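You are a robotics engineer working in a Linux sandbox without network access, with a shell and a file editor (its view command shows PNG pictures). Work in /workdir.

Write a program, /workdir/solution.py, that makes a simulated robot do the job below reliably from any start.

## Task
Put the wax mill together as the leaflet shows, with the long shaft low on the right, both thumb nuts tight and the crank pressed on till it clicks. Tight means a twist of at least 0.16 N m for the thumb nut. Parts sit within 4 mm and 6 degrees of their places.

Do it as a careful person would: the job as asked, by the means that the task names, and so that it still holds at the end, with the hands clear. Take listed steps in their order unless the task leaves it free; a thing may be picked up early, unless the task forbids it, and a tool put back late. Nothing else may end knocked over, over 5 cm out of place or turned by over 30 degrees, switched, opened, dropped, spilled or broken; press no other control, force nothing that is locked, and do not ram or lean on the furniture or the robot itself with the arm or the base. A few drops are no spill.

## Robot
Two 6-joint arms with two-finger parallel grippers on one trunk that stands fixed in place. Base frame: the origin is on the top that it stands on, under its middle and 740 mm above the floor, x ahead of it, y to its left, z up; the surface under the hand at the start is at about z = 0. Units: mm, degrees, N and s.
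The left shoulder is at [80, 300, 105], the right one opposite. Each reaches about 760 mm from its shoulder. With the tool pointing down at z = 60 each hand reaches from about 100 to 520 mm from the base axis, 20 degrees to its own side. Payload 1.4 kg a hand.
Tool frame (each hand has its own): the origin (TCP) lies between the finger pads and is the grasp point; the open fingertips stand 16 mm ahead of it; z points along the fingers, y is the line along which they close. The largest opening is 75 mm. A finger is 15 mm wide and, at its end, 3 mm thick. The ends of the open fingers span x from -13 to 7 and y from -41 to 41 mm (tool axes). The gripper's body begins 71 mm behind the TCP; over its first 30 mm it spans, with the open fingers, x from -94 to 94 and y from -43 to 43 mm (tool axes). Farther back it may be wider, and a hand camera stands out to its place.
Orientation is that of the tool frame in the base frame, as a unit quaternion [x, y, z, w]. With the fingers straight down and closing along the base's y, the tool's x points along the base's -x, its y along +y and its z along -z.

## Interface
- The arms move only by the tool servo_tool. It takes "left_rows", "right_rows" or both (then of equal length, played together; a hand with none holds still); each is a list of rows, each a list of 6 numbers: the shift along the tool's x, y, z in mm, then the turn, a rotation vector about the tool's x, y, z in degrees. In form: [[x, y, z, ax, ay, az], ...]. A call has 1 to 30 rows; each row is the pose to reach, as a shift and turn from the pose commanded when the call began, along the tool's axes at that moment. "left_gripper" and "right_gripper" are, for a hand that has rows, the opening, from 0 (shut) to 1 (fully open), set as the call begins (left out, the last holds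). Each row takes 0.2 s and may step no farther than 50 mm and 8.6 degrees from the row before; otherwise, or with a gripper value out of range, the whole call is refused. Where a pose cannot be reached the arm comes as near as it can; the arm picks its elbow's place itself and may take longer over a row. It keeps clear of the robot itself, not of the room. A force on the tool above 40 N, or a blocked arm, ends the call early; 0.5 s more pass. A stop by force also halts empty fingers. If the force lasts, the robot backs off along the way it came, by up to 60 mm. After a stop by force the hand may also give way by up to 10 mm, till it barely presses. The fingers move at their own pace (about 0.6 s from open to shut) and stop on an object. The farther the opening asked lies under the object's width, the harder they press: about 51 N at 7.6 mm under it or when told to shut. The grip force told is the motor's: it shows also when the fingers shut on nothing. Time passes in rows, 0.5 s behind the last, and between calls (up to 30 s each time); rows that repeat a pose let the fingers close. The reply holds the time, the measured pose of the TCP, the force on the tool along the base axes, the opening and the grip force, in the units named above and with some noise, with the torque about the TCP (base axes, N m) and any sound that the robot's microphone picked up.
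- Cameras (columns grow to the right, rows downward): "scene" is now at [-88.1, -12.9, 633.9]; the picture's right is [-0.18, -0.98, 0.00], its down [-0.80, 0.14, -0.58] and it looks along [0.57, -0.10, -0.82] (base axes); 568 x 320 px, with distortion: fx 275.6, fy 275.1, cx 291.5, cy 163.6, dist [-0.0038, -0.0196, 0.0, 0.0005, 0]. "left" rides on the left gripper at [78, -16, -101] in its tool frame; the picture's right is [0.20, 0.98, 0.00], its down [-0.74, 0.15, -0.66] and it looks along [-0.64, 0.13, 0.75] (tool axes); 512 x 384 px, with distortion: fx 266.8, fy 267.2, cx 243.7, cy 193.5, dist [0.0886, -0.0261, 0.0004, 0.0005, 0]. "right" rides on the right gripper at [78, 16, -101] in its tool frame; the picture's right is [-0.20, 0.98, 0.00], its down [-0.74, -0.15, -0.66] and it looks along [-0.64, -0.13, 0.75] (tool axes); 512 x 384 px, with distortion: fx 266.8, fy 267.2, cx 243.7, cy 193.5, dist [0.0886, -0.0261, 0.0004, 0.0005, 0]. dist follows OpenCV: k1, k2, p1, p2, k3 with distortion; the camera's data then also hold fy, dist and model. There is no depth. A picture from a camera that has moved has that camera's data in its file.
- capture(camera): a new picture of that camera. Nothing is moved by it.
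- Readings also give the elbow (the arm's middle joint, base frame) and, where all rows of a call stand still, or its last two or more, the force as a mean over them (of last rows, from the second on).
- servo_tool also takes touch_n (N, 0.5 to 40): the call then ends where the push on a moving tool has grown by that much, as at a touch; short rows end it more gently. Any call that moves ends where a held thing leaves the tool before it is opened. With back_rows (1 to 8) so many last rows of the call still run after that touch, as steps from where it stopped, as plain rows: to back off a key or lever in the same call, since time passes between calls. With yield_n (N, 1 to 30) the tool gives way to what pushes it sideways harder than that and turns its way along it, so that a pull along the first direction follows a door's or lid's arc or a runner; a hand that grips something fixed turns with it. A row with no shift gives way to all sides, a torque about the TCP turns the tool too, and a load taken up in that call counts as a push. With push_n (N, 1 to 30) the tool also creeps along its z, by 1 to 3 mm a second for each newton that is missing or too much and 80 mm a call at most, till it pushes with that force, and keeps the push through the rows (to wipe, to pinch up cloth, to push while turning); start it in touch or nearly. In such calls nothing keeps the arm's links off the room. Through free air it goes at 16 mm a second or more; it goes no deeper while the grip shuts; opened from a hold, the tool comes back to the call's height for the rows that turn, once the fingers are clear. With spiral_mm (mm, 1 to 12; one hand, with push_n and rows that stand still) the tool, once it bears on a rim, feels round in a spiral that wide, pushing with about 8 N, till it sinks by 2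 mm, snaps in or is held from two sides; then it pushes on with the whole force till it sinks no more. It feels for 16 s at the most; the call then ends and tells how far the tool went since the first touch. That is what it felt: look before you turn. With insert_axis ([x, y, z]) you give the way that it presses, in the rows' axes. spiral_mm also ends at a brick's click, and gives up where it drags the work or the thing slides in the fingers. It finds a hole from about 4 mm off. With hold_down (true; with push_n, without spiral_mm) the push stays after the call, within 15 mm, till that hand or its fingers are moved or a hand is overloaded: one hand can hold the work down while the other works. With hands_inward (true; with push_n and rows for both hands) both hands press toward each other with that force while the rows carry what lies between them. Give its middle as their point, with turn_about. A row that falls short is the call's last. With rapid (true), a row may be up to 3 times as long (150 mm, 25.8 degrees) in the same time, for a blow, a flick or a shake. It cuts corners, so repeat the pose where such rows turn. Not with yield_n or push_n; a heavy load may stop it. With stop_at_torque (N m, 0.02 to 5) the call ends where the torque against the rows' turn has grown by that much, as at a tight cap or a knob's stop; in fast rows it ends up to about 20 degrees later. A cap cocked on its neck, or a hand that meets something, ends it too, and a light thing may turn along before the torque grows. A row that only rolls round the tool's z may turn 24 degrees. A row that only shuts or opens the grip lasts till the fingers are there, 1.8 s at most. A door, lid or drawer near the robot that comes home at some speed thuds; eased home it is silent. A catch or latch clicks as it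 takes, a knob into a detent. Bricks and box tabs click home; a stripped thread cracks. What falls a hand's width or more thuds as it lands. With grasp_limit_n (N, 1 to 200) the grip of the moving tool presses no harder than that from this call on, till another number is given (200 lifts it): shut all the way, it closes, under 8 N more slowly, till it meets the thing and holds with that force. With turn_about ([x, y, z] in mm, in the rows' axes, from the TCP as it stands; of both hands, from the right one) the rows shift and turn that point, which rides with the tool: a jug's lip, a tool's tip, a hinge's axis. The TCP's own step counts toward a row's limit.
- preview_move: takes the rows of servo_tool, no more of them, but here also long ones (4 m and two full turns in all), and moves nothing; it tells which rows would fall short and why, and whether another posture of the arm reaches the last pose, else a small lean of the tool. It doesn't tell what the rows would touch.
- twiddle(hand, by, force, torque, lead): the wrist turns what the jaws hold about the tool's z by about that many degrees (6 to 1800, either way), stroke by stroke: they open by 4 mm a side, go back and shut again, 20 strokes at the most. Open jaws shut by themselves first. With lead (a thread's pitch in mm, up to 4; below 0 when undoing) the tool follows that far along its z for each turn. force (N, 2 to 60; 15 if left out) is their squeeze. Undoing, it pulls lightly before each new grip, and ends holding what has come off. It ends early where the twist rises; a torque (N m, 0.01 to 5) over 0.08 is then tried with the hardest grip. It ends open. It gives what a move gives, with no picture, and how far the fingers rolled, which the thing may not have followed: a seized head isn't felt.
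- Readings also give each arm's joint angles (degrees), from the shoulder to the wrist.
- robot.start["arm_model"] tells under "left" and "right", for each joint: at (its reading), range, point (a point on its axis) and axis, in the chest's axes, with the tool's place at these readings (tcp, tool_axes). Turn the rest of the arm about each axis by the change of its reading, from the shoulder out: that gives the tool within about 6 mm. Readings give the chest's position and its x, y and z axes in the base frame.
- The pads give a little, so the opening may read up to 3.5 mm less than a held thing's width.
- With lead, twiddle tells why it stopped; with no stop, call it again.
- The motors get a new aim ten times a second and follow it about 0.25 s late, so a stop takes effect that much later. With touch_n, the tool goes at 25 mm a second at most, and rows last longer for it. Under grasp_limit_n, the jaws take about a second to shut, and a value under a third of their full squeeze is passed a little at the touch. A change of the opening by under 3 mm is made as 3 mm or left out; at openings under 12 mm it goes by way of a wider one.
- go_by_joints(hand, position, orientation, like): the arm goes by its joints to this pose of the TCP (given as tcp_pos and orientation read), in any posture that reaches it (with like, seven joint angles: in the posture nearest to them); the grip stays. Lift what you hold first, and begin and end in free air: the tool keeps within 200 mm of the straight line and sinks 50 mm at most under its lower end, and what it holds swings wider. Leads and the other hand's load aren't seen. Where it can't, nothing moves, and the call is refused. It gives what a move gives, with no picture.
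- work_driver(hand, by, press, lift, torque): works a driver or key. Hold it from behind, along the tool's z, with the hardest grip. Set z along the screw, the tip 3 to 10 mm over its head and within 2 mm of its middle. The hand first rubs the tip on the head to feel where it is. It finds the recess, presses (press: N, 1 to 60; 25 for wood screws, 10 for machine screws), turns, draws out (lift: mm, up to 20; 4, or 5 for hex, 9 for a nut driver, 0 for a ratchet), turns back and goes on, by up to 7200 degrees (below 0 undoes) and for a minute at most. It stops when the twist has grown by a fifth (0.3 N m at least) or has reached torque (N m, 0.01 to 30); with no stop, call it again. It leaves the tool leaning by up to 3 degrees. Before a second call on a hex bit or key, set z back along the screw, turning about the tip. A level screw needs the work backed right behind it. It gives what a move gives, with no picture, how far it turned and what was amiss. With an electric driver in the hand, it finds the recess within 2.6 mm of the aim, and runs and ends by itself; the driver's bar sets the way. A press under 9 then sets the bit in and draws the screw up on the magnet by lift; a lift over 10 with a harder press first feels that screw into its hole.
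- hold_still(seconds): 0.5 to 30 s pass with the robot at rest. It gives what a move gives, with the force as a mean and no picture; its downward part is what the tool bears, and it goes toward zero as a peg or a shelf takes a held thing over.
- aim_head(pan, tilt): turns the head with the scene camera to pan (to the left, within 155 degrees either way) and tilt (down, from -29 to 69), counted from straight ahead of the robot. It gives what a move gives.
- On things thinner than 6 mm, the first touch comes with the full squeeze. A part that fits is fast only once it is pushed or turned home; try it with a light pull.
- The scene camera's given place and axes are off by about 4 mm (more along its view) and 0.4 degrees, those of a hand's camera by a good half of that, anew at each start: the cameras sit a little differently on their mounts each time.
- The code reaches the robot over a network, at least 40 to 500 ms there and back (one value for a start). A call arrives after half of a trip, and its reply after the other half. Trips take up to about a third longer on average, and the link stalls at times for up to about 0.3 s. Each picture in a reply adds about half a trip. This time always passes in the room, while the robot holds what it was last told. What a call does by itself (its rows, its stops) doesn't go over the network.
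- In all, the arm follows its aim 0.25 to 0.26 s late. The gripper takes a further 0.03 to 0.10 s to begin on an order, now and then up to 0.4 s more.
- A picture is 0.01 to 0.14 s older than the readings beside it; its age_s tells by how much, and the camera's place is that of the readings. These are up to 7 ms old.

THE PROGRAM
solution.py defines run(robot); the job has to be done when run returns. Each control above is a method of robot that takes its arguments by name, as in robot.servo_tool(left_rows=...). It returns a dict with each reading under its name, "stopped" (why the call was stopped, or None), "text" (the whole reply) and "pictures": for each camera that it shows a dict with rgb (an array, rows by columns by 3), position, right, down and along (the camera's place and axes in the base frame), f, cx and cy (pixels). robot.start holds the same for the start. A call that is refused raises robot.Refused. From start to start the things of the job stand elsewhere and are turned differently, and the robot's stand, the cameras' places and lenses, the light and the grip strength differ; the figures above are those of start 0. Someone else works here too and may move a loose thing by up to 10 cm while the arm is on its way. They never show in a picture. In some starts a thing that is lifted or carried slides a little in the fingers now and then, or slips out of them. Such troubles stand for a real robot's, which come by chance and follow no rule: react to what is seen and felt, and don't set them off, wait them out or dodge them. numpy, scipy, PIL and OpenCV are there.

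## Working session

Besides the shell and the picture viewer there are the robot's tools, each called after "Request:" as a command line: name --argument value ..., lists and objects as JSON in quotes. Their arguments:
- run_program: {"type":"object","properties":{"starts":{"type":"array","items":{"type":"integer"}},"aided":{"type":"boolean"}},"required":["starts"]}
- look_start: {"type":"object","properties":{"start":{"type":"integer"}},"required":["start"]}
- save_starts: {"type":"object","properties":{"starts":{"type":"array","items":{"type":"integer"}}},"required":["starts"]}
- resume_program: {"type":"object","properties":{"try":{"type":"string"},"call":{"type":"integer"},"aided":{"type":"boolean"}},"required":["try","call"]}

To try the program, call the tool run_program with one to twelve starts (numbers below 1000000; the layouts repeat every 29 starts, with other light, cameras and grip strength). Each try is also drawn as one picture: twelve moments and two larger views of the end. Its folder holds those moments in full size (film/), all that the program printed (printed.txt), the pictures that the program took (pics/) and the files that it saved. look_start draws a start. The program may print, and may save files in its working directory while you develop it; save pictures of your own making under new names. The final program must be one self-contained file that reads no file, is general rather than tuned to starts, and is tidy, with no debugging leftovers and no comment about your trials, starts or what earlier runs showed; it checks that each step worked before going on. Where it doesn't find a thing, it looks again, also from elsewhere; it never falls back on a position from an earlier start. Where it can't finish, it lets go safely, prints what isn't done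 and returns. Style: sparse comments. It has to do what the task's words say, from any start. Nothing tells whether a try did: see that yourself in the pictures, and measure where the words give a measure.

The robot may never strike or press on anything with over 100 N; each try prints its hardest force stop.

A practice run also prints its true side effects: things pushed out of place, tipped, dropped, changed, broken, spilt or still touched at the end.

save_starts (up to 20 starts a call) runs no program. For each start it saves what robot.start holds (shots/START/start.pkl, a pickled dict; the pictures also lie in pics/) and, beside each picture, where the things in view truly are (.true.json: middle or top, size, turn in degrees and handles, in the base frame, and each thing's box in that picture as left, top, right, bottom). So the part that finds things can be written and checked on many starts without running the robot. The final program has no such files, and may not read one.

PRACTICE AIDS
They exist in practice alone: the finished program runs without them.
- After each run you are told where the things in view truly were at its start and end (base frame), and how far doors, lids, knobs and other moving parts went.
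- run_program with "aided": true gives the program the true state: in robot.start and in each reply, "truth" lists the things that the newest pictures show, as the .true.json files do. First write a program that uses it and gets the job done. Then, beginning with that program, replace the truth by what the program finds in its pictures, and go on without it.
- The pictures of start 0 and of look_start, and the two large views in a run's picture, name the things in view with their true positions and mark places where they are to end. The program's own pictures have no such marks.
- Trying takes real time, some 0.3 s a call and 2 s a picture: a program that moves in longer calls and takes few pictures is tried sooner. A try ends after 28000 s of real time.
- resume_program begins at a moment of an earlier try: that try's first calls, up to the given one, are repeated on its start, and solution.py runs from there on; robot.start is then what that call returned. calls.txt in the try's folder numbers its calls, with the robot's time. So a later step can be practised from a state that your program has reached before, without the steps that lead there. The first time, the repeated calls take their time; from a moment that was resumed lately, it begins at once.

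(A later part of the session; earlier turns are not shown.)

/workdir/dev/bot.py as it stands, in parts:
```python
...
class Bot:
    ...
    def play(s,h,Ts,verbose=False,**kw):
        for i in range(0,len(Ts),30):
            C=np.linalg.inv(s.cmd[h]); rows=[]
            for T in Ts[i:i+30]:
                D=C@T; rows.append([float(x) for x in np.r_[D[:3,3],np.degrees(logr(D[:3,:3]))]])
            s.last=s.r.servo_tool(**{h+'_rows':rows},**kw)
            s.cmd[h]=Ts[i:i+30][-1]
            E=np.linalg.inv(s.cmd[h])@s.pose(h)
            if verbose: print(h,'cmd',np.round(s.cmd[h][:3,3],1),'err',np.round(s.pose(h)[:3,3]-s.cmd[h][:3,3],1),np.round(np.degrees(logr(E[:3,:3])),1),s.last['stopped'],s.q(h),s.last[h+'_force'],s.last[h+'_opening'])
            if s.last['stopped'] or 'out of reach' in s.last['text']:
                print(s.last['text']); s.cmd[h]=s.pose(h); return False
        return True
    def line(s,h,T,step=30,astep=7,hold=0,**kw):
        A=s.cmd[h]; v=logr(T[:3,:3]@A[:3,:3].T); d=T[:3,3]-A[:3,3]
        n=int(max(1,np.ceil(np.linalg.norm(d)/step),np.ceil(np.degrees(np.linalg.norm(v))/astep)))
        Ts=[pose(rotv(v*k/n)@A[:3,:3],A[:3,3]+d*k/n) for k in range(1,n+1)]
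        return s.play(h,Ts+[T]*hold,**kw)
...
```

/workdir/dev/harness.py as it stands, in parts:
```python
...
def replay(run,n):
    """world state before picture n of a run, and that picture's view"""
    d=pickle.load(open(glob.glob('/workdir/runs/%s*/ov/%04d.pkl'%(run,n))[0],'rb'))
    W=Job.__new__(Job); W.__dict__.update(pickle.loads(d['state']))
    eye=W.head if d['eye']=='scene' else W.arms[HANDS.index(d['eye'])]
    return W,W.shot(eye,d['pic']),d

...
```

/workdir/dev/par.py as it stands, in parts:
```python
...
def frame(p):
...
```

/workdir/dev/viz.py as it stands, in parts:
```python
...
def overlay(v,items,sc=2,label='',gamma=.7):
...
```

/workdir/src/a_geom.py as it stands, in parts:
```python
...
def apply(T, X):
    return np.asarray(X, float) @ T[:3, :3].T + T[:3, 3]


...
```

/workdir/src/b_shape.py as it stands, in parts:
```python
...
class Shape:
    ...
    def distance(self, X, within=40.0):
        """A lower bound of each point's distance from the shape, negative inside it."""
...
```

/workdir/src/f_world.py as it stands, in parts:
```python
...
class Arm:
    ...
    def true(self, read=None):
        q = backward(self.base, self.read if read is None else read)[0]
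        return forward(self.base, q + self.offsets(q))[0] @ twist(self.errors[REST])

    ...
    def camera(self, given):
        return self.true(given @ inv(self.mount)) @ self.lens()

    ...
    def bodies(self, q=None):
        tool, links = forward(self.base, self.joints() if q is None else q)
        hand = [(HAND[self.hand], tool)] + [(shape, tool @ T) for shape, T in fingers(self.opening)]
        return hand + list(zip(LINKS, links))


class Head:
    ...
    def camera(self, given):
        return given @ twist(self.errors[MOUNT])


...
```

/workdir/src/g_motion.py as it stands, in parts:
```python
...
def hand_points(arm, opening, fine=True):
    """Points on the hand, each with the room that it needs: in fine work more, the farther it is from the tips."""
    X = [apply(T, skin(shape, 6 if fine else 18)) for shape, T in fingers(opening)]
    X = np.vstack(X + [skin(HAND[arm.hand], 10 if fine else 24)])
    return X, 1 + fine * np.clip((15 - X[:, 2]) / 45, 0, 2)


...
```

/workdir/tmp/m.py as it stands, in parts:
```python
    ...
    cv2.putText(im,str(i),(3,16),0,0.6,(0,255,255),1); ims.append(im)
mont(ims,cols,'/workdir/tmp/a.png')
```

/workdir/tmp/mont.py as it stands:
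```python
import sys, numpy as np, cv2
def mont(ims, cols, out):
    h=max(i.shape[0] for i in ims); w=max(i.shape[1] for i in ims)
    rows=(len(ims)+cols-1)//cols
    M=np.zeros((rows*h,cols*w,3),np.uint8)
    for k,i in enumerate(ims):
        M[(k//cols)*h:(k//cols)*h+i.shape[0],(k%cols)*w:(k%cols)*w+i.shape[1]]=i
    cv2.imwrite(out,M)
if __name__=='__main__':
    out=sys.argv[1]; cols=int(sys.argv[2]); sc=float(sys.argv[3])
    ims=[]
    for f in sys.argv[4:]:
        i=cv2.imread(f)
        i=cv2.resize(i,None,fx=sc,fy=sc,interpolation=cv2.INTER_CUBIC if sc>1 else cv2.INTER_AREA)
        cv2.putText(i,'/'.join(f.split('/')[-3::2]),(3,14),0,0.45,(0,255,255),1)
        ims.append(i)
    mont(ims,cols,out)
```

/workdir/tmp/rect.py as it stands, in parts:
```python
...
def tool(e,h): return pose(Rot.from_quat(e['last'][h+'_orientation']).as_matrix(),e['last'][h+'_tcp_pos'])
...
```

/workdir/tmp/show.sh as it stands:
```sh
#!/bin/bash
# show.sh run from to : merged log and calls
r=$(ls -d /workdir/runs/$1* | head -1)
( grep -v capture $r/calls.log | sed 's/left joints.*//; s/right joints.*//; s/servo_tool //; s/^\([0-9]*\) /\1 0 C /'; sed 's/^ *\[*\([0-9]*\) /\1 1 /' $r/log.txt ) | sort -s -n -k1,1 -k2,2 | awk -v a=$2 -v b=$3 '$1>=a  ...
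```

```bash
cd /workdir; bash tmp/show.sh 018_start6 886 936 "frame sh\|bridge sh\|track" | cut -c1-175; grep -n "plan crank" runs/018_start6/log.txt | cut -c1-130
```

```text
886  C 1300.5 right_rows=1 | [355.6, -258.3, 98.8] F[-0.7, -0.8, -3.1] M[-0.05, -0.07, 0.02] o24.3 g59
888  1300s] held crank at [ 0.3 -112.8 89.8] miss [ 0. -0. 0.] TRUE [ 28. -151. 91.] yaw 0.0 tilt 90 err [ 0.9 0.6 -1.5]
888  1300s] CHECKPOINT at_crank1
889  C 1303.2 right_rows=4 | [355.1, -252.2, 98.9] F[1.4, -0.4, -0.1] M[-0.05, -0.02, 0.02] o24.3 g59
891  1303s] held crank at [ -0.5 -106.4 90.4] miss [ 0.1 -0. 0.2] TRUE [ 27. -144. 91.] yaw 0.0 tilt 90 err [ 1.3 0.1 -0.9]
892  C 1305.8 right_rows=4 | [356.4, -247.3, 98.4] F[2.8, -1.2, -1.6] M[-0.06, 0.01, 0.01] o24.3 g59
894  1306s] held crank at [ 0.9 -101.7 89.3] miss [-0.1 0. 0.2] TRUE [ 28. -139. 90.] yaw 0.0 tilt 89 err [ 1.8 -0.2 -0.8]
895  C 1308.6 right_rows=5 | [356.5, -240.7, 98.7] F[-1.6, -3.6, -2.4] M[0.27, 0.02, 0.17] o24.3 g59
897  1309s] held crank at [ 1.1 -95.6 89.1] miss [-0.8 0. 0.1] TRUE [ 28. -133. 91.] yaw 0.0 tilt 89 err [ 1.8 -0.1 -1.5]
898  C 1310.8 right_rows=2 | [356.2, -240.7, 98.6] F[1.7, -3.6, 1.3] M[0.16, 0.08, 0.21] o24.3 g59
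900  1311s] held crank at [ 1.1 -95.3 89.2] miss [-0.9 0. -0.4] TRUE [ 28. -133. 91.] yaw -1.0 tilt 89 err [ 1.6 -0. -1.3]
901  C 1313.3 right_rows=3 | [356.2, -239.1, 98.2] F[-0.9, -7.9, 2.8] M[0.38, 0.16, 0.55] o24.3 g59
903  1313s] held crank at [ 0.8 -94.2 89.2] miss [-0.5 0. 0.1] TRUE [ 28. -132. 90.] yaw 0.0 tilt 89 err [ 1.6 0.3 -0.4]
904  C 1315.8 right_rows=3 | [356.4, -238.3, 98.5] F[3.3, -12.1, 6.6] M[0.51, 0.34, 0.63] o24.3 g59
906  1316s] held crank at [ 0.8 -94.1 89.1] miss [-0.3 0. 0.2] TRUE [ 28. -131. 90.] yaw 0.0 tilt 90 err [ 1.7 -0.6 -0.5]
907  C 1318.2 right_rows=3 | [356.3, -237.4, 98.1] F[1.5, -14.6, 8.0] M[0.58, 0.4, 0.7] o24.3 g59
909  1318s] held crank at [ 0.8 -93.9 89. ] miss [-0.4 0. 0.3] TRUE [ 28. -131. 90.] yaw 0.0 tilt 90 err [ 1.7 -0.4 -0.6]
910  C 1320.6 right_rows=3 | [356.3, -237.0, 97.7] F[4.0, -18.1, 11.6] M[0.56, 0.6, 0.88] o24.6 g59
912  1321s] held crank at [ 1.2 -93.7 89. ] miss [-0. 0. 0.2] TRUE [ 28. -131. 90.] yaw 0.0 tilt 90 err [ 2.1 -0.2 -0.9]
913  C 1323.0 right_rows=3 | [356.4, -235.8, 96.7] F[2.2, -17.4, 11.3] M[0.35, 0.36, 0.67] o24.6 g58 heard: snap
915  1323s] held crank at [ 1.2 -93. 89. ] miss [-0.3 0. 0.3] TRUE [ 29. -130. 90.] yaw 0.0 tilt 90 err [ 1.1 -0.4 -1.2]
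916  C 1325.7 right_rows=4 | [356.8, -237.8, 97.1] F[-2.0, -4.7, -1.7] M[0.18, -0.07, 0.15] o24.6 g59
918  1326s] held crank at [ 1. -93.3 89.4] miss [-0.2 0. 0.5] TRUE [ 29. -130. 90.] yaw 0.0 tilt 90 err [ 1. -0.6 -0.8]
919  C 1331.1 left_rows=18 | [269.2, 359.4, 313.8] F[0.6, -0.9, 1.4] M[-0.02, 0.0, 0.02] o75.0 g0
920  C 1332.5 right_rows=1 grasp_limit_n=8 right_gripper=0.0 | [356.8, -237.8, 97.1] F[-1.9, -4.2, -0.6] M[0.01, -0.04, 0.2] o24.9 g9
921  C 1336.4 right_rows=14 | [314.5, -236.5, 39.3] F[5.9, -1.7, -4.1] M[0.03, 0.03, -0.02] o25.2 g6
922  C 1337.5 right_rows=1 right_gripper=0.45 | [307.4, -234.7, 42.0] F[-0.4, -0.4, -1.4] M[-0.01, -0.08, 0.02] o34.5 g1
923  1338s] check crank True [ 0.8 -0.9 -0.4 -0.6 0. 0.9] TRUE [ 6. -130. 62.] yaw 0.0 tilt 90 err [ 0.1 -2.1 -0.5]
924  C 1339.5 right_rows=1 grasp_limit_n=8 right_gripper=0.0 | [307.6, -234.5, 42.0] F[3.7, -1.4, 0.6] M[0.05, -0.02, 0.05] o25.5 g5
925  C 1340.7 right_rows=3 | [303.4, -234.9, 40.3] F[4.6, -1.2, -0.4] M[-0.07, 0.02, -0.02] o25.8 g6
926  C 1341.7 right_rows=1 right_gripper=0.45 | [299.7, -234.0, 42.1] F[3.3, -0.2, -0.4] M[-0.01, -0.05, -0.01] o33.9 g0
927  1342s] check crank True [-0.2 -1.8 -0. -0.2 0. 0.2] TRUE [ 2. -130. 61.] yaw 0.0 tilt 90 err [-0.4 -2.9 0.2]
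928  C 1343.7 right_rows=1 grasp_limit_n=8 right_gripper=0.0 | [298.2, -233.5, 41.9] F[0.6, 0.5, -0.1] M[0.05, -0.02, -0.03] o25.5 g8
929  C 1344.7 right_rows=2 | [297.7, -233.2, 41.9] F[3.9, -1.5, -0.4] M[0.0, 0.11, -0.03] o25.5 g9
930  C 1345.8 right_rows=1 right_gripper=0.45 | [294.1, -232.8, 42.9] F[2.4, -0.3, -0.1] M[-0.03, -0.03, 0.01] o34.5 g0
931  1346s] check crank True [-0.6 -1.8 0.1 -0.2 0. 0.3] TRUE [ -1. -130. 61.] yaw 179.0 tilt 90 err [-0.6 -2.8 0.3]
931  1346s] wound 89 -> -2
932  C 1347.1 right_rows=1 | [294.5, -231.0, 44.7] F[0.6, -1.0, -1.2] M[-0.02, -0.03, 0.01] o34.5 g0
933  C 1348.0 right_rows=1 right_gripper=0.45 | [294.5, -231.0, 44.7] F[0.0, -1.5, -0.2] M[-0.02, -0.05, 0.04] o34.5 g0
934  C 1349.4 right_rows=4 | [301.2, -263.0, 81.8] F[-2.1, 0.7, -1.0] M[0.0, -0.02, -0.08] o34.5 g0
935  1349s] check crank True [-1.2 -2.3 0.6 0. -0. 0. ] TRUE [ -1. -130. 61.] yaw 179.0 tilt 90 err [-1. -3.2 0.7]
935  1349s] miss crank [-1.2 -2.3 0.6 0. -0. 0. ]
935  1349s] CHECKPOINT end
936  C 1354.0 right_rows=17 | [272.9, -355.7, 314.8] F[0.3, 0.6, 1.5] M[0.02, 0.03, 0.0] o34.5 g0
936  1354s] end
558:[512 862s] plan crank right w 26 pad [ 57.7 -42.3   0.9] z [0.0, 0.34, -0.94] final c4.7
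566:[521 879s] plan crank right w 26 pad [ 57.7 -42.3   1. ] z [-0.01, 0.33, -0.94] final c4.7
617:[553 911s] plan crank right w 26 pad [ 57.7 -42.7   1.6] z [0.02, 0.32, -0.95] hop [ 377.4 -286.1]
621:[559 922s] plan crank right w 26 pad [ 57.7 -50.3   0.9] z [0.0, 0.34, -0.94] final c4.7
629:[567 932s] plan crank right w 26 pad [ 57.7 -50.3   1.3] z [-0.0, 0.34, -0.94] final c3.3
718:[621 983s] plan crank right w 26 pad [ 57.8 -50.4   1.6] z [-0.0, 0.34, -0.94] hop [ 447.4 -251.2]
721:[628 1000s] plan crank right w 26 pad [ 57.7 -42.6   0.8] z [0.0, 0.57, -0.82] final c4.0
726:[635 1007s] plan crank right w 26 pad [ 57.7 -44.    2.4] z [0.01, 0.57, -0.82] final c4.0
804:[680 1051s] plan crank right w 26 pad [ 57.8 -43.7   2.3] z [0.02, 0.48, -0.88] hop [ 412.4 -286.1]
809:[696 1080s] plan crank right w 26 pad [ 57.7 -50.3   0.9] z [0.0, 0.34, -0.94] final c4.7
812:[698 1084s] plan crank right w 26 pad [ 57.7 -50.3   0.9] z [0.0, 0.34, -0.94] final c4.7
818:[706 1095s] plan crank right w 26 pad [ 57.6 -50.8   1.4] z [0.01, 0.34, -0.94] final c4.7
871:[740 1130s] plan crank right w 26 pad [ 57.6 -50.9   1.7] z [0.02, 0.28, -0.96] hop [ 377.4 -286.1]
875:[746 1140s] plan crank right w 26 pad [ 57.7 -50.3   0.9] z [0.0, 0.34, -0.94] final c4.7
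882:[754 1150s] plan crank right w 26 pad [ 57.6 -50.2   1.1] z [0.01, 0.34, -0.94] final c4.7
950:[798 1194s] plan crank right w 26 pad [ 57.6 -50.4   1.5] z [0.02, 0.29, -0.96] hop [ 412.4 -286.1]
953:[804 1205s] plan crank right w 26 pad [ 57.7 -50.3   0.9] z [0.0, 0.34, -0.94] final c4.7
959:[812 1215s] plan crank right w 26 pad [ 57.6 -50.8   0.6] z [-0.0, 0.34, -0.94] final c3.3
1038:[860 1261s] plan crank right w 26 pad [ 57.7 -50.7   0.6] z [-0.0, 0.34, -0.94] hop [ 447.4 -251.2]
1041:[867 1277s] plan crank right w 26 pad [ 57.7 -42.7   0.7] z [0.0, 0.71, -0.71] final c3.0
1047:[875 1286s] plan crank right w 26 pad [ 57.6 -41.4   2.4] z [0.01, 0.71, -0.71] final c3.0
```

```bash
cd /workdir; for r in runs/01[25]_start*; do n=$(grep -m1 "heard.*snap" $r/calls.log | cut -d' ' -f1); [ -n "$n" ] && { echo $r; grep -v capture $r/calls.log | grep -B3 -m1 "heard.*snap" | sed 's/left joints.*//; s/right joints.*//; s/servo_tool //' | cut -c1-170; }; done
```

```text
(no output)
```

```bash
cd /workdir; cat > tmp/t2.py <<'E'
from harness import *
import re
L={int(l.split()[0]):l for l in open('runs/018_start6/calls.log')}
have=sorted(int(p[-8:-4]) for p in glob.glob('runs/018_start6/ov/*.pkl'))
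for stop in (550,617,676,737,795,856,913):
    n=max(k for k in have if k<stop)
    W,v,d=replay('018_start6',n); arm=W.arms[1]; tool=arm.true(); F=inv(W.frame.T)
    X,room=hand_points(arm,arm.opening); P=apply(tool,X); best=[]
    for t in W.things:
        if t.hand: continue
        dd=t.shape.distance(apply(inv(t.T),P)); k=dd.argmin(); best.append((dd[k],t.kind,X[k],apply(F,P[k])))
    best.sort(key=lambda b:b[0])
    f,M=arm.force,arm.torque*1000; r0=np.cross(f,M)/(f@f); u=f/norm(f)
    s=np.arange(-100,150,2.); line=tool[:3,3]+r0+s[:,None]*u; ds=np.min([t.shape.distance(apply(inv(t.T),line),100.) for t in W.things if not t.hand],0); k=np.argmax(ds<1) if (ds<1).any() else ds.argmin()
    print(stop,'F',f,'M',M/1000,'tool z',tool[:3,2].round(2).tolist(),'line hits',apply(F,line[[0,-1]]).ravel(),ds.min().round(1))
    for b in best[:2]: print('    ',round(b[0],1),*b[1:])
E
./py tmp/t2.py
```

```text
550 F [-15.3 -26.5  10.7] M [ 1.9 -0.1  2.8] tool z [0.74, 0.29, -0.6] line hits [   7.2    0.1  157.3 -109.3 -203.1  238.7] -3.7
     3.1 nut [-82.1  -4.1 -68. ] [-37.8 -82.8 200.5]
     4.7 bridge [-68.4  21.6 -50.8] [-38.1 -90.6 167.5]
617 F [  6.8 -32.4  16.9] M [3.6 1.4 1.3] tool z [0.2, 0.32, -0.93] line hits [ -11.4  -24.8  158.1   34.3 -240.7  271.1] -3.8
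     3.6 bridge [-84.4  31.9 -55.3] [  8.8 -87.1 183.1]
     8.3 block [-78.   31.7 -53.5] [  9.8 -92.6 179.4]
676 F [ -1.8 -27.9   6.4] M [2.5 0.3 2.3] tool z [0.47, 0.49, -0.74] line hits [ -28.   -20.   187.7  -42.7 -261.3  243. ] -1.1
     3.0 nut [-94.   22.5 -61.7] [-25.7 -89.  200. ]
     7.2 bridge [-86.6  35.9 -55.9] [-32.4 -92.5 185.6]
737 F [-13.  -29.    9.2] M [ 2.6 -0.4  3.3] tool z [0.75, 0.26, -0.6] line hits [ -18.     1.9  186.2 -114.8 -215.9  254.7] 7.1
     3.3 nut [-78.  -15.6 -56.8] [-19.7 -86.9 201. ]
     4.0 bridge [-74.8  15.5 -55.9] [-37.9 -89.2 175.6]
795 F [-11.4 -22.4   9.9] M [ 1.9 -0.   2.5] tool z [0.75, 0.27, -0.6] line hits [  -4.1    0.3  162.  -108.2 -205.8  252.4] -3.8
     3.3 nut [-78.  -15.6 -56.8] [-19.4 -87.1 200.9]
     4.1 bridge [-78.   15.6 -56.8] [-38.9 -86.7 176.7]
856 F [  4.8 -27.   18.6] M [3.1 1.5 1. ] tool z [0.19, 0.32, -0.93] line hits [  -8.6  -22.   136.9   27.6 -223.9  276.4] -11.8
     2.4 bridge [-86.6  35.9 -55.9] [  5.5 -87.3 181.7]
     8.3 block [-80.5  35.7 -54.2] [  6.4 -92.6 178.2]
913 F [  4.  -18.1  11.6] M [0.6 0.6 0.9] tool z [0.04, 0.68, -0.73] line hits [  -8.   -51.1   71.    37.6 -256.1  202.9] -6.6
     25.4 bridge [-92.8  36.3 -57.7] [  18.2 -110.6  202. ]
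     28.0 block [-90.3  36.2 -57. ] [  18.3 -112.   199.8]
```

```bash
cd /workdir; cat > tmp/t2.py <<'E'
from harness import *
from viz import *
ims=[]
for n in (616,855,675,912):
    for k in (n,n-1):
        W,v,d=replay('018_start6',k)
        if d['eye']=='left': break
    print(k,d['eye'])
    arm=W.arms[1]; C=inv(v.eye.camera(v.pose))
    B=[(s,C@T) for s,T in arm.bodies()[:3]]
    ims.append(overlay(v,[(s,T,[b for b in B if b[1] is not T]) for s,T in B],1.5,str(k)))
mont(ims,2,'tmp/a.png')
E
./py tmp/t2.py
```

```text
616 left
855 left
675 left
912 left
```

View /workdir/tmp/a.png

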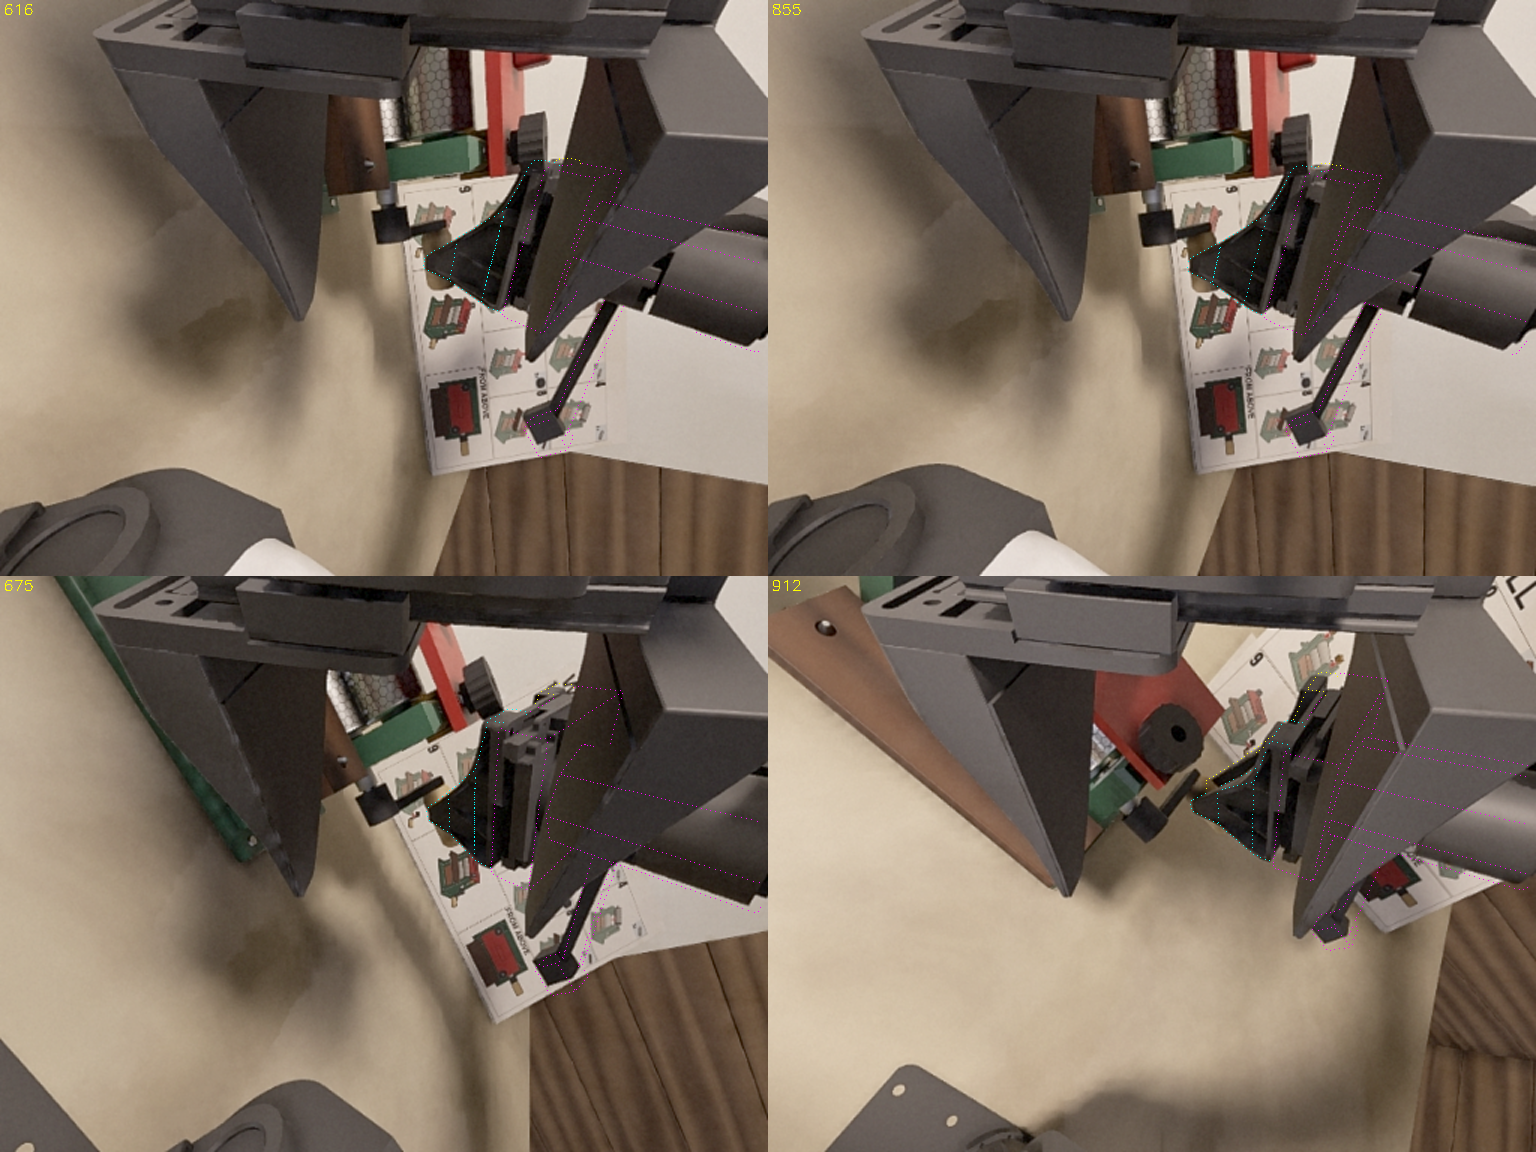

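```bash
cd /workdir; bash tmp/show.sh 018_start6 352 378 "frame sh\|bridge sh" | cut -c1-200; echo; bash tmp/show.sh 018_start6 464 485 "frame sh\|bridge sh" | cut -c1-200
```

```text
352  C 542.9 right_rows=1 grasp_limit_n=15 right_gripper=0.0 | [327.7, -38.2, 203.6] F[-2.2, -1.4, 0.3] M[0.06, -0.2, -0.02] o29.4 g15
353  C 546.1 right_rows=13 | [321.4, -34.4, 205.4] F[0.0, -4.7, -3.6] M[-0.05, 0.02, 0.07] o29.4 g15
353  546s] stroke h182.2 firm 0 angle 99 M 0.09 g15 False
354  C 550.2 right_rows=17 right_gripper=0.59 | [326.4, -38.9, 203.7] F[-4.2, -1.7, -2.5] M[0.03, 0.0, 0.0] o44.4 g0
355  C 552.0 right_rows=1 grasp_limit_n=15 right_gripper=0.0 | [326.3, -37.9, 203.8] F[2.0, 0.8, 1.8] M[-0.08, 0.12, 0.0] o29.1 g15
356  C 555.3 right_rows=13 | [322.2, -35.2, 205.2] F[-2.0, -4.5, -0.7] M[0.0, 0.09, 0.08] o29.1 g15
356  555s] stroke h181.8 firm 0 angle 99 M 0.10 g15 False
357  C 559.5 right_rows=17 right_gripper=0.59 | [326.3, -37.5, 202.8] F[-3.9, -2.3, -3.0] M[-0.02, -0.03, -0.08] o44.1 g0
358  C 561.4 right_rows=1 grasp_limit_n=15 right_gripper=0.0 | [327.3, -37.4, 202.8] F[2.3, 1.2, 2.2] M[-0.09, 0.07, -0.04] o28.5 g14
359  C 564.8 right_rows=13 | [322.7, -35.0, 204.5] F[-1.1, -4.9, -0.4] M[0.02, -0.12, 0.04] o28.5 g14
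359  565s] stroke h181.4 firm 0 angle 99 M 0.06 g14 False
360  C 568.9 right_rows=17 right_gripper=0.59 | [326.1, -37.8, 202.3] F[-2.1, -0.9, -1.8] M[0.02, -0.04, -0.05] o43.5 g0
362  track nut True r:48 l:44 moved [ 0. 0. 0. 0. -0. -0.]
362  569s] check nut True [ 0.2 -0.1 1.6 0.2 -0.1 0. ] TRUE [ 24. 71. 190.] yaw 35.0 tilt 0 err [ 1.4 -0.2 -0. ]
363  C 571.4 right_rows=1 grasp_limit_n=15 right_gripper=0.0 | [327.2, -37.1, 203.1] F[-1.6, -0.6, -0.3] M[-0.04, -0.03, -0.03] o29.1 g16
364  C 574.7 right_rows=13 | [322.4, -34.7, 204.9] F[-1.5, -4.3, -1.2] M[0.06, 0.01, 0.07] o29.1 g15
364  575s] stroke h181.1 firm 0 angle 99 M 0.09 g15 False
365  C 578.7 right_rows=17 right_gripper=0.59 | [326.6, -37.8, 202.4] F[-3.3, -1.2, -2.4] M[-0.01, -0.02, -0.05] o44.1 g0
366  C 580.4 right_rows=1 grasp_limit_n=35 right_gripper=0.0 | [327.6, -37.8, 202.5] F[-2.9, -1.5, 0.3] M[0.06, -0.17, -0.02] o28.8 g33
367  C 583.6 right_rows=13 stop_at_torque=0.25 | [322.3, -34.8, 204.1] F[-0.6, -3.4, -1.2] M[-0.08, 0.08, 0.07] o28.8 g33
367  584s] stroke h180.8 firm 1 angle 99 M 0.09 g33 False
368  C 587.7 right_rows=17 right_gripper=0.59 | [326.7, -38.6, 201.5] F[-3.5, -1.3, -3.4] M[-0.01, -0.03, -0.03] o43.8 g0
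369  C 589.1 right_rows=1 grasp_limit_n=35 right_gripper=0.0 | [327.2, -38.3, 201.3] F[-3.5, -0.5, 0.6] M[0.05, -0.13, -0.05] o28.2 g33
370  C 592.5 right_rows=13 stop_at_torque=0.25 | [322.2, -36.9, 202.3] F[1.2, 3.2, 1.7] M[-0.2, 0.03, -0.27] o28.2 g34 stopped in row 12 (right hand): the torque grew by the amount asked; th
370  592s] stroke h180.4 firm 1 angle 81 M -0.28 g34 True
371  C 596.3 right_rows=15 right_gripper=0.59 | [326.2, -37.9, 200.3] F[-5.1, -1.3, -2.9] M[0.06, -0.02, -0.02] o44.4 g0
373  track nut True r:47 l:41 moved [ 0. -0. -0.1 0. -0. 0. ]
373  596s] check nut True [ 0.2 -0.1 0.5 0.2 -0.1 0. ] TRUE [ 24. 71. 189.] yaw 115.0 tilt 0 err [ 1.4 -0.2 -0.1]
374  C 598.5 right_rows=1 grasp_limit_n=35 right_gripper=0.0 | [327.2, -37.6, 200.1] F[-1.6, -0.8, 0.4] M[0.04, -0.05, 0.03] o28.8 g33
375  C 599.5 right_rows=13 stop_at_torque=0.25 | [327.1, -37.4, 199.8] F[-4.2, -0.6, 0.3] M[0.0, 0.03, -0.16] o28.8 g32 stopped in row 3 (right hand): the torque grew by the amount asked; th
375  600s] stroke h180.1 firm 1 angle 3 M -0.17 g32 True
376  C 600.4 right_rows=1 | [327.2, -37.4, 199.8] F[-2.6, -0.8, 0.9] M[0.06, 0.0, -0.07] o28.8 g32
377  C 601.4 right_rows=1 right_gripper=0.51 | [327.0, -37.3, 199.8] F[-1.7, -1.6, -1.2] M[0.05, -0.02, -0.06] o38.7 g0
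378  C 602.9 right_rows=4 | [324.6, -69.7, 237.8] F[-1.3, -0.4, -0.9] M[-0.01, -0.05, -0.03] o38.7 g0
378  603s] miss nut [ 0.2 -0.1 0.5 0.2 -0.1 0. ]
378  603s] CHECKPOINT 7
378  603s] STEP ('nut', -1)
378  603s] plan nut right w 30 pad [ 0. 0. 14.5] z [0.71, 0.0, -0.71] final c0.0

464  C 786.7 right_rows=17 right_gripper=0.59 | [277.5, -180.1, 201.4] F[-1.8, 0.2, -2.2] M[-0.04, 0.01, -0.01] o44.4 g0
465  C 788.8 right_rows=1 grasp_limit_n=15 right_gripper=0.0 | [276.5, -178.9, 201.7] F[1.6, -0.4, 1.7] M[0.01, 0.14, 0.06] o28.8 g16
466  C 792.0 right_rows=13 | [273.1, -176.0, 203.0] F[-3.6, -1.3, 3.6] M[0.0, 0.02, 0.09] o28.8 g16
466  792s] stroke h181.6 firm 0 angle 99 M 0.10 g16 False
467  C 796.1 right_rows=17 right_gripper=0.59 | [277.4, -179.4, 200.8] F[-1.6, 1.7, -2.0] M[-0.04, -0.03, -0.05] o43.8 g0
469  track nut True r:37 l:31 moved [ 0. -0. 0. 0.1 -0.1 0. ]
469  796s] check nut True [ 0.1 -0.1 1.8 0.3 -0.2 0. ] TRUE [-24. -71. 190.] yaw 179.0 tilt 0 err [ 0.6 -0.1 0.4]
470  C 799.0 right_rows=1 grasp_limit_n=15 right_gripper=0.0 | [276.9, -179.3, 201.7] F[-1.7, 0.1, 0.0] M[0.02, -0.13, -0.03] o28.8 g15
471  C 802.2 right_rows=13 | [273.4, -175.8, 202.8] F[-1.8, -1.5, 4.0] M[0.05, 0.06, 0.04] o28.8 g14
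471  802s] stroke h181.3 firm 0 angle 99 M 0.05 g14 False
472  C 806.3 right_rows=17 right_gripper=0.59 | [277.9, -179.5, 200.7] F[-1.2, 1.1, -1.4] M[-0.03, 0.01, 0.01] o43.8 g0
473  C 807.7 right_rows=1 grasp_limit_n=35 right_gripper=0.0 | [277.0, -179.2, 200.7] F[-1.0, 0.1, 0.0] M[-0.05, 0.04, -0.01] o28.8 g32
474  C 811.0 right_rows=13 stop_at_torque=0.25 | [273.3, -176.1, 202.2] F[-4.5, 0.1, 0.6] M[-0.1, -0.05, 0.0] o28.8 g32
474  811s] stroke h181.0 firm 1 angle 99 M 0.01 g32 False
475  C 815.0 right_rows=17 right_gripper=0.59 | [278.2, -179.8, 200.6] F[-2.9, 1.3, -2.7] M[-0.07, -0.01, -0.05] o43.8 g0
476  C 816.5 right_rows=1 grasp_limit_n=35 right_gripper=0.0 | [276.9, -179.4, 200.4] F[-0.2, -0.3, 0.6] M[0.02, 0.11, -0.03] o29.1 g33
477  C 820.2 right_rows=13 stop_at_torque=0.25 | [272.8, -175.8, 201.8] F[0.1, 1.0, 1.5] M[0.0, -0.02, 0.0] o28.8 g32 stopped in row 13 (right hand): the torque grew by the amount asked; the
477  820s] stroke h180.6 firm 1 angle 99 M -0.01 g32 True
478  C 824.5 right_rows=17 right_gripper=0.59 | [276.5, -178.7, 199.3] F[-2.9, 1.0, -2.7] M[-0.09, -0.02, -0.1] o43.8 g0
480  track nut True r:34 l:21 moved [ 0. -0. -0. 0. -0. 0.]
480  824s] check nut True [ 0.1 -0.1 0.8 0.3 -0.2 0. ] TRUE [-24. -71. 189.] yaw -112.0 tilt 0 err [ 0.6 -0.1 0.3]
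481  C 827.0 right_rows=1 grasp_limit_n=35 right_gripper=0.0 | [277.0, -178.8, 199.5] F[2.0, 0.4, 2.5] M[-0.11, 0.24, 0.09] o28.5 g33
482  C 828.2 right_rows=13 stop_at_torque=0.25 | [276.4, -177.4, 198.6] F[-0.2, 1.1, 0.2] M[0.05, 0.08, -0.06] o28.8 g35 stopped in row 3 (right hand): the torque grew by the amount asked; t
482  828s] stroke h180.3 firm 1 angle 11 M -0.06 g35 True
483  C 829.1 right_rows=1 | [276.5, -177.5, 198.5] F[-0.5, 0.9, -0.5] M[0.02, 0.07, -0.05] o28.8 g35
484  C 830.1 right_rows=1 right_gripper=0.51 | [276.5, -177.6, 198.4] F[0.9, 1.3, 0.4] M[-0.01, -0.01, -0.02] o37.8 g0
485  C 831.6 right_rows=4 | [262.6, -209.4, 232.2] F[-0.7, 0.5, -0.4] M[-0.01, -0.03, -0.02] o37.8 g0
485  832s] miss nut [ 0.1 -0.1 0.7 0.3 -0.2 0. ]
485  832s] CHECKPOINT 8
485  832s] STEP ('board', 1)
485  832s] plan board left w 48 pad [ 0. 0. 11.] z [0.0, 0.5, -0.87] final c7.3
```

```bash
cd /workdir; grep -l "left the tool\|thud" runs/01[2-8]*/calls.log | while read f; do echo == $f; grep -v capture $f | grep -B4 "left the tool\|thud" | sed 's/left joints.*//; s/right joints.*//; s/servo_tool //; s/ F\[.*\] o/ o/' | cut -c1-150 | head -24; done; grep -h "slipped\|slid\|no longer" runs/01[2-8]*/log.txt | cut -c1-100
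```

```text
== runs/012_start0/calls.log
241 351.2 right_rows=20 | [374.4, 5.3, 225.3] o28.4 g51 
243 352.9 right_rows=2 | [374.7, 6.5, 206.5] o28.4 g51 
245 355.2 right_rows=4 | [375.0, 8.0, 202.5] o28.2 g51 
247 359.2 right_rows=13 | [373.5, 13.1, 207.5] o28.2 g51 
249 361.0 right_rows=1 right_gripper=0.5866666666666667 | [373.6, 12.6, 207.0] o44.4 g0 
== runs/012_start10/calls.log
130 213.5 right_rows=14 right_gripper=0.68 | [452.0, -37.8, 87.2] o50.9 g0 
132 216.2 right_rows=5 | [466.9, -18.6, 36.7] o50.9 g0 
134 218.1 right_rows=1 | [465.5, -19.0, 32.4] o50.9 g0 
135 219.4 right_rows=1 right_gripper=0.0 | [465.4, -18.0, 33.0] o26.4 g52 
136 221.0 right_rows=3 | [465.1, -19.3, 62.3] o0.0 g40 
== runs/012_start18/calls.log
152 215.5 right_rows=4 | [304.5, -419.7, 32.4] o50.6 g0 
154 217.0 right_rows=1 | [304.4, -418.2, 29.9] o50.6 g0 
155 218.2 right_rows=1 right_gripper=0.0 | [304.9, -418.1, 29.2] o26.6 g50 
156 219.4 right_rows=3 | [302.7, -417.2, 58.2] o26.6 g50 
158 221.8 right_rows=7 | [386.5, -385.8, 66.8] o0.0 g34 
== runs/015_start0/calls.log
224 347.8 right_rows=4 | [194.9, 62.0, 29.5] o54.1 g0 
226 350.2 right_rows=1 | [196.5, 64.5, 32.3] o54.1 g0 
227 351.4 right_rows=1 grasp_limit_n=200 right_gripper=0.0 | [196.7, 65.3, 33.8] o28.7 g52 
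228 352.5 right_rows=2 | [196.4, 64.4, 61.6] o29.9 g0 
230 354.4 right_rows=19 | [197.1, 64.6, 62.7] o0.0 g38 stopped in row 1 (right hand): the held thing left the tool; the commanded pose is now the meas
== runs/015_start3/calls.log
302 422.2 right_rows=4 | [324.5, -408.4, 31.6] o51.5 g0 
304 423.6 right_rows=1 | [324.7, -407.9, 29.4] o51.5 g0 
305 424.9 right_rows=1 grasp_limit_n=200 right_gripper=0.0 | [324.9, -407.6, 28.9] o26.5 g50 
306 426.0 right_rows=2 | [322.8, -406.6, 57.7] o26.5 g50 
308 428.5 right_rows=13 | [366.3, -314.5, 121.2] o0.0 g39 stopped in row 5 (right hand): the held thing left the tool; the commanded pose is now the m
--
344 501.6 right_rows=4 | [365.8, -388.9, 24.0] o51.5 g0 
346 504.0 right_rows=1 | [366.6, -389.2, 22.1] o51.5 g0 
347 505.2 right_rows=1 grasp_limit_n=200 right_gripper=0.0 | [366.7, -388.9, 22.1] o26.5 g50 
348 506.3 right_rows=2 | [364.7, -388.8, 50.2] o27.0 g0 
350 511.5 right_rows=1 | [366.0, -389.1, 58.6] o0.0 g38 stopped in row 1 (right hand): the held thing left the tool; the commanded pose is now the mea
--
645 886.7 right_rows=4 | [259.4, -420.2, 28.6] o44.4 g0 
647 888.8 right_rows=1 | [259.9, -422.3, 26.6] o44.4 g0 
648 889.9 right_rows=1 grasp_limit_n=200 right_gripper=0.0 | [259.9, -422.1, 26.5] o25.3 g50 
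649 890.9 right_rows=2 | [260.1, -421.6, 55.6] o26.2 g0 
651 893.0 right_rows=30 | [260.4, -421.5, 56.7] o0.0 g38 stopped in row 1 (right hand): the held thing left the tool; the commanded pose is now the me
== runs/018_start0/calls.log
21 58.1 left_rows=4 | [458.1, 165.7, 47.2] o27.2 g0 
23 60.2 left_rows=1 | [458.0, 164.0, 45.0] o27.2 g0 
24 61.7 left_rows=1 grasp_limit_n=200 left_gripper=0.0 | [458.1, 164.2, 44.8] o2.6 g51 
25 62.9 left_rows=2 | [457.4, 163.7, 71.8] o2.6 g51 
27 70.9 left_rows=30 | [167.9, 2.2, 213.6] o0.0 g38 heard: thud stopped in row 22 (left hand): the held thing left the tool; the commanded pose is now
[182 269s] TROUBLE the nut is no longer held as it was ['bring', 'align', 'inspect', 'inspect']
[203 298s] TROUBLE the nut is no longer held as it was ['bring', 'align', 'inspect', 'inspect']
[229 352s] TROUBLE the nut is no longer held as it was ['pick', 'close_on', 'inspect', 'inspect']
[230 354s] TROUBLE the nut slipped out of the fingers ['travel', 'run_free', 'play', 'call']
[275 448s] TROUBLE the nut is no longer held as it was ['bring', 'align', 'inspect', 'inspect']
[405 716s] TROUBLE the nut is no longer held as it was ['bring', 'align', 'inspect', 'inspect']
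[308 428s] TROUBLE the block slipped out of the fingers ['travel', 'run_free', 'play', 'call']
[350 512s] TROUBLE the block slipped out of the fingers ['travel', 'run_free', 'play', 'call']
[651 893s] TROUBLE the block slipped out of the fingers ['travel', 'run_free', 'play', 'call']
[309 581s] TROUBLE the nut is no longer held as it was ['bring', 'align', 'inspect', 'inspect']
[27 71s] TROUBLE the trough slipped out of the fingers ['travel', 'run_free', 'play', 'call']
```

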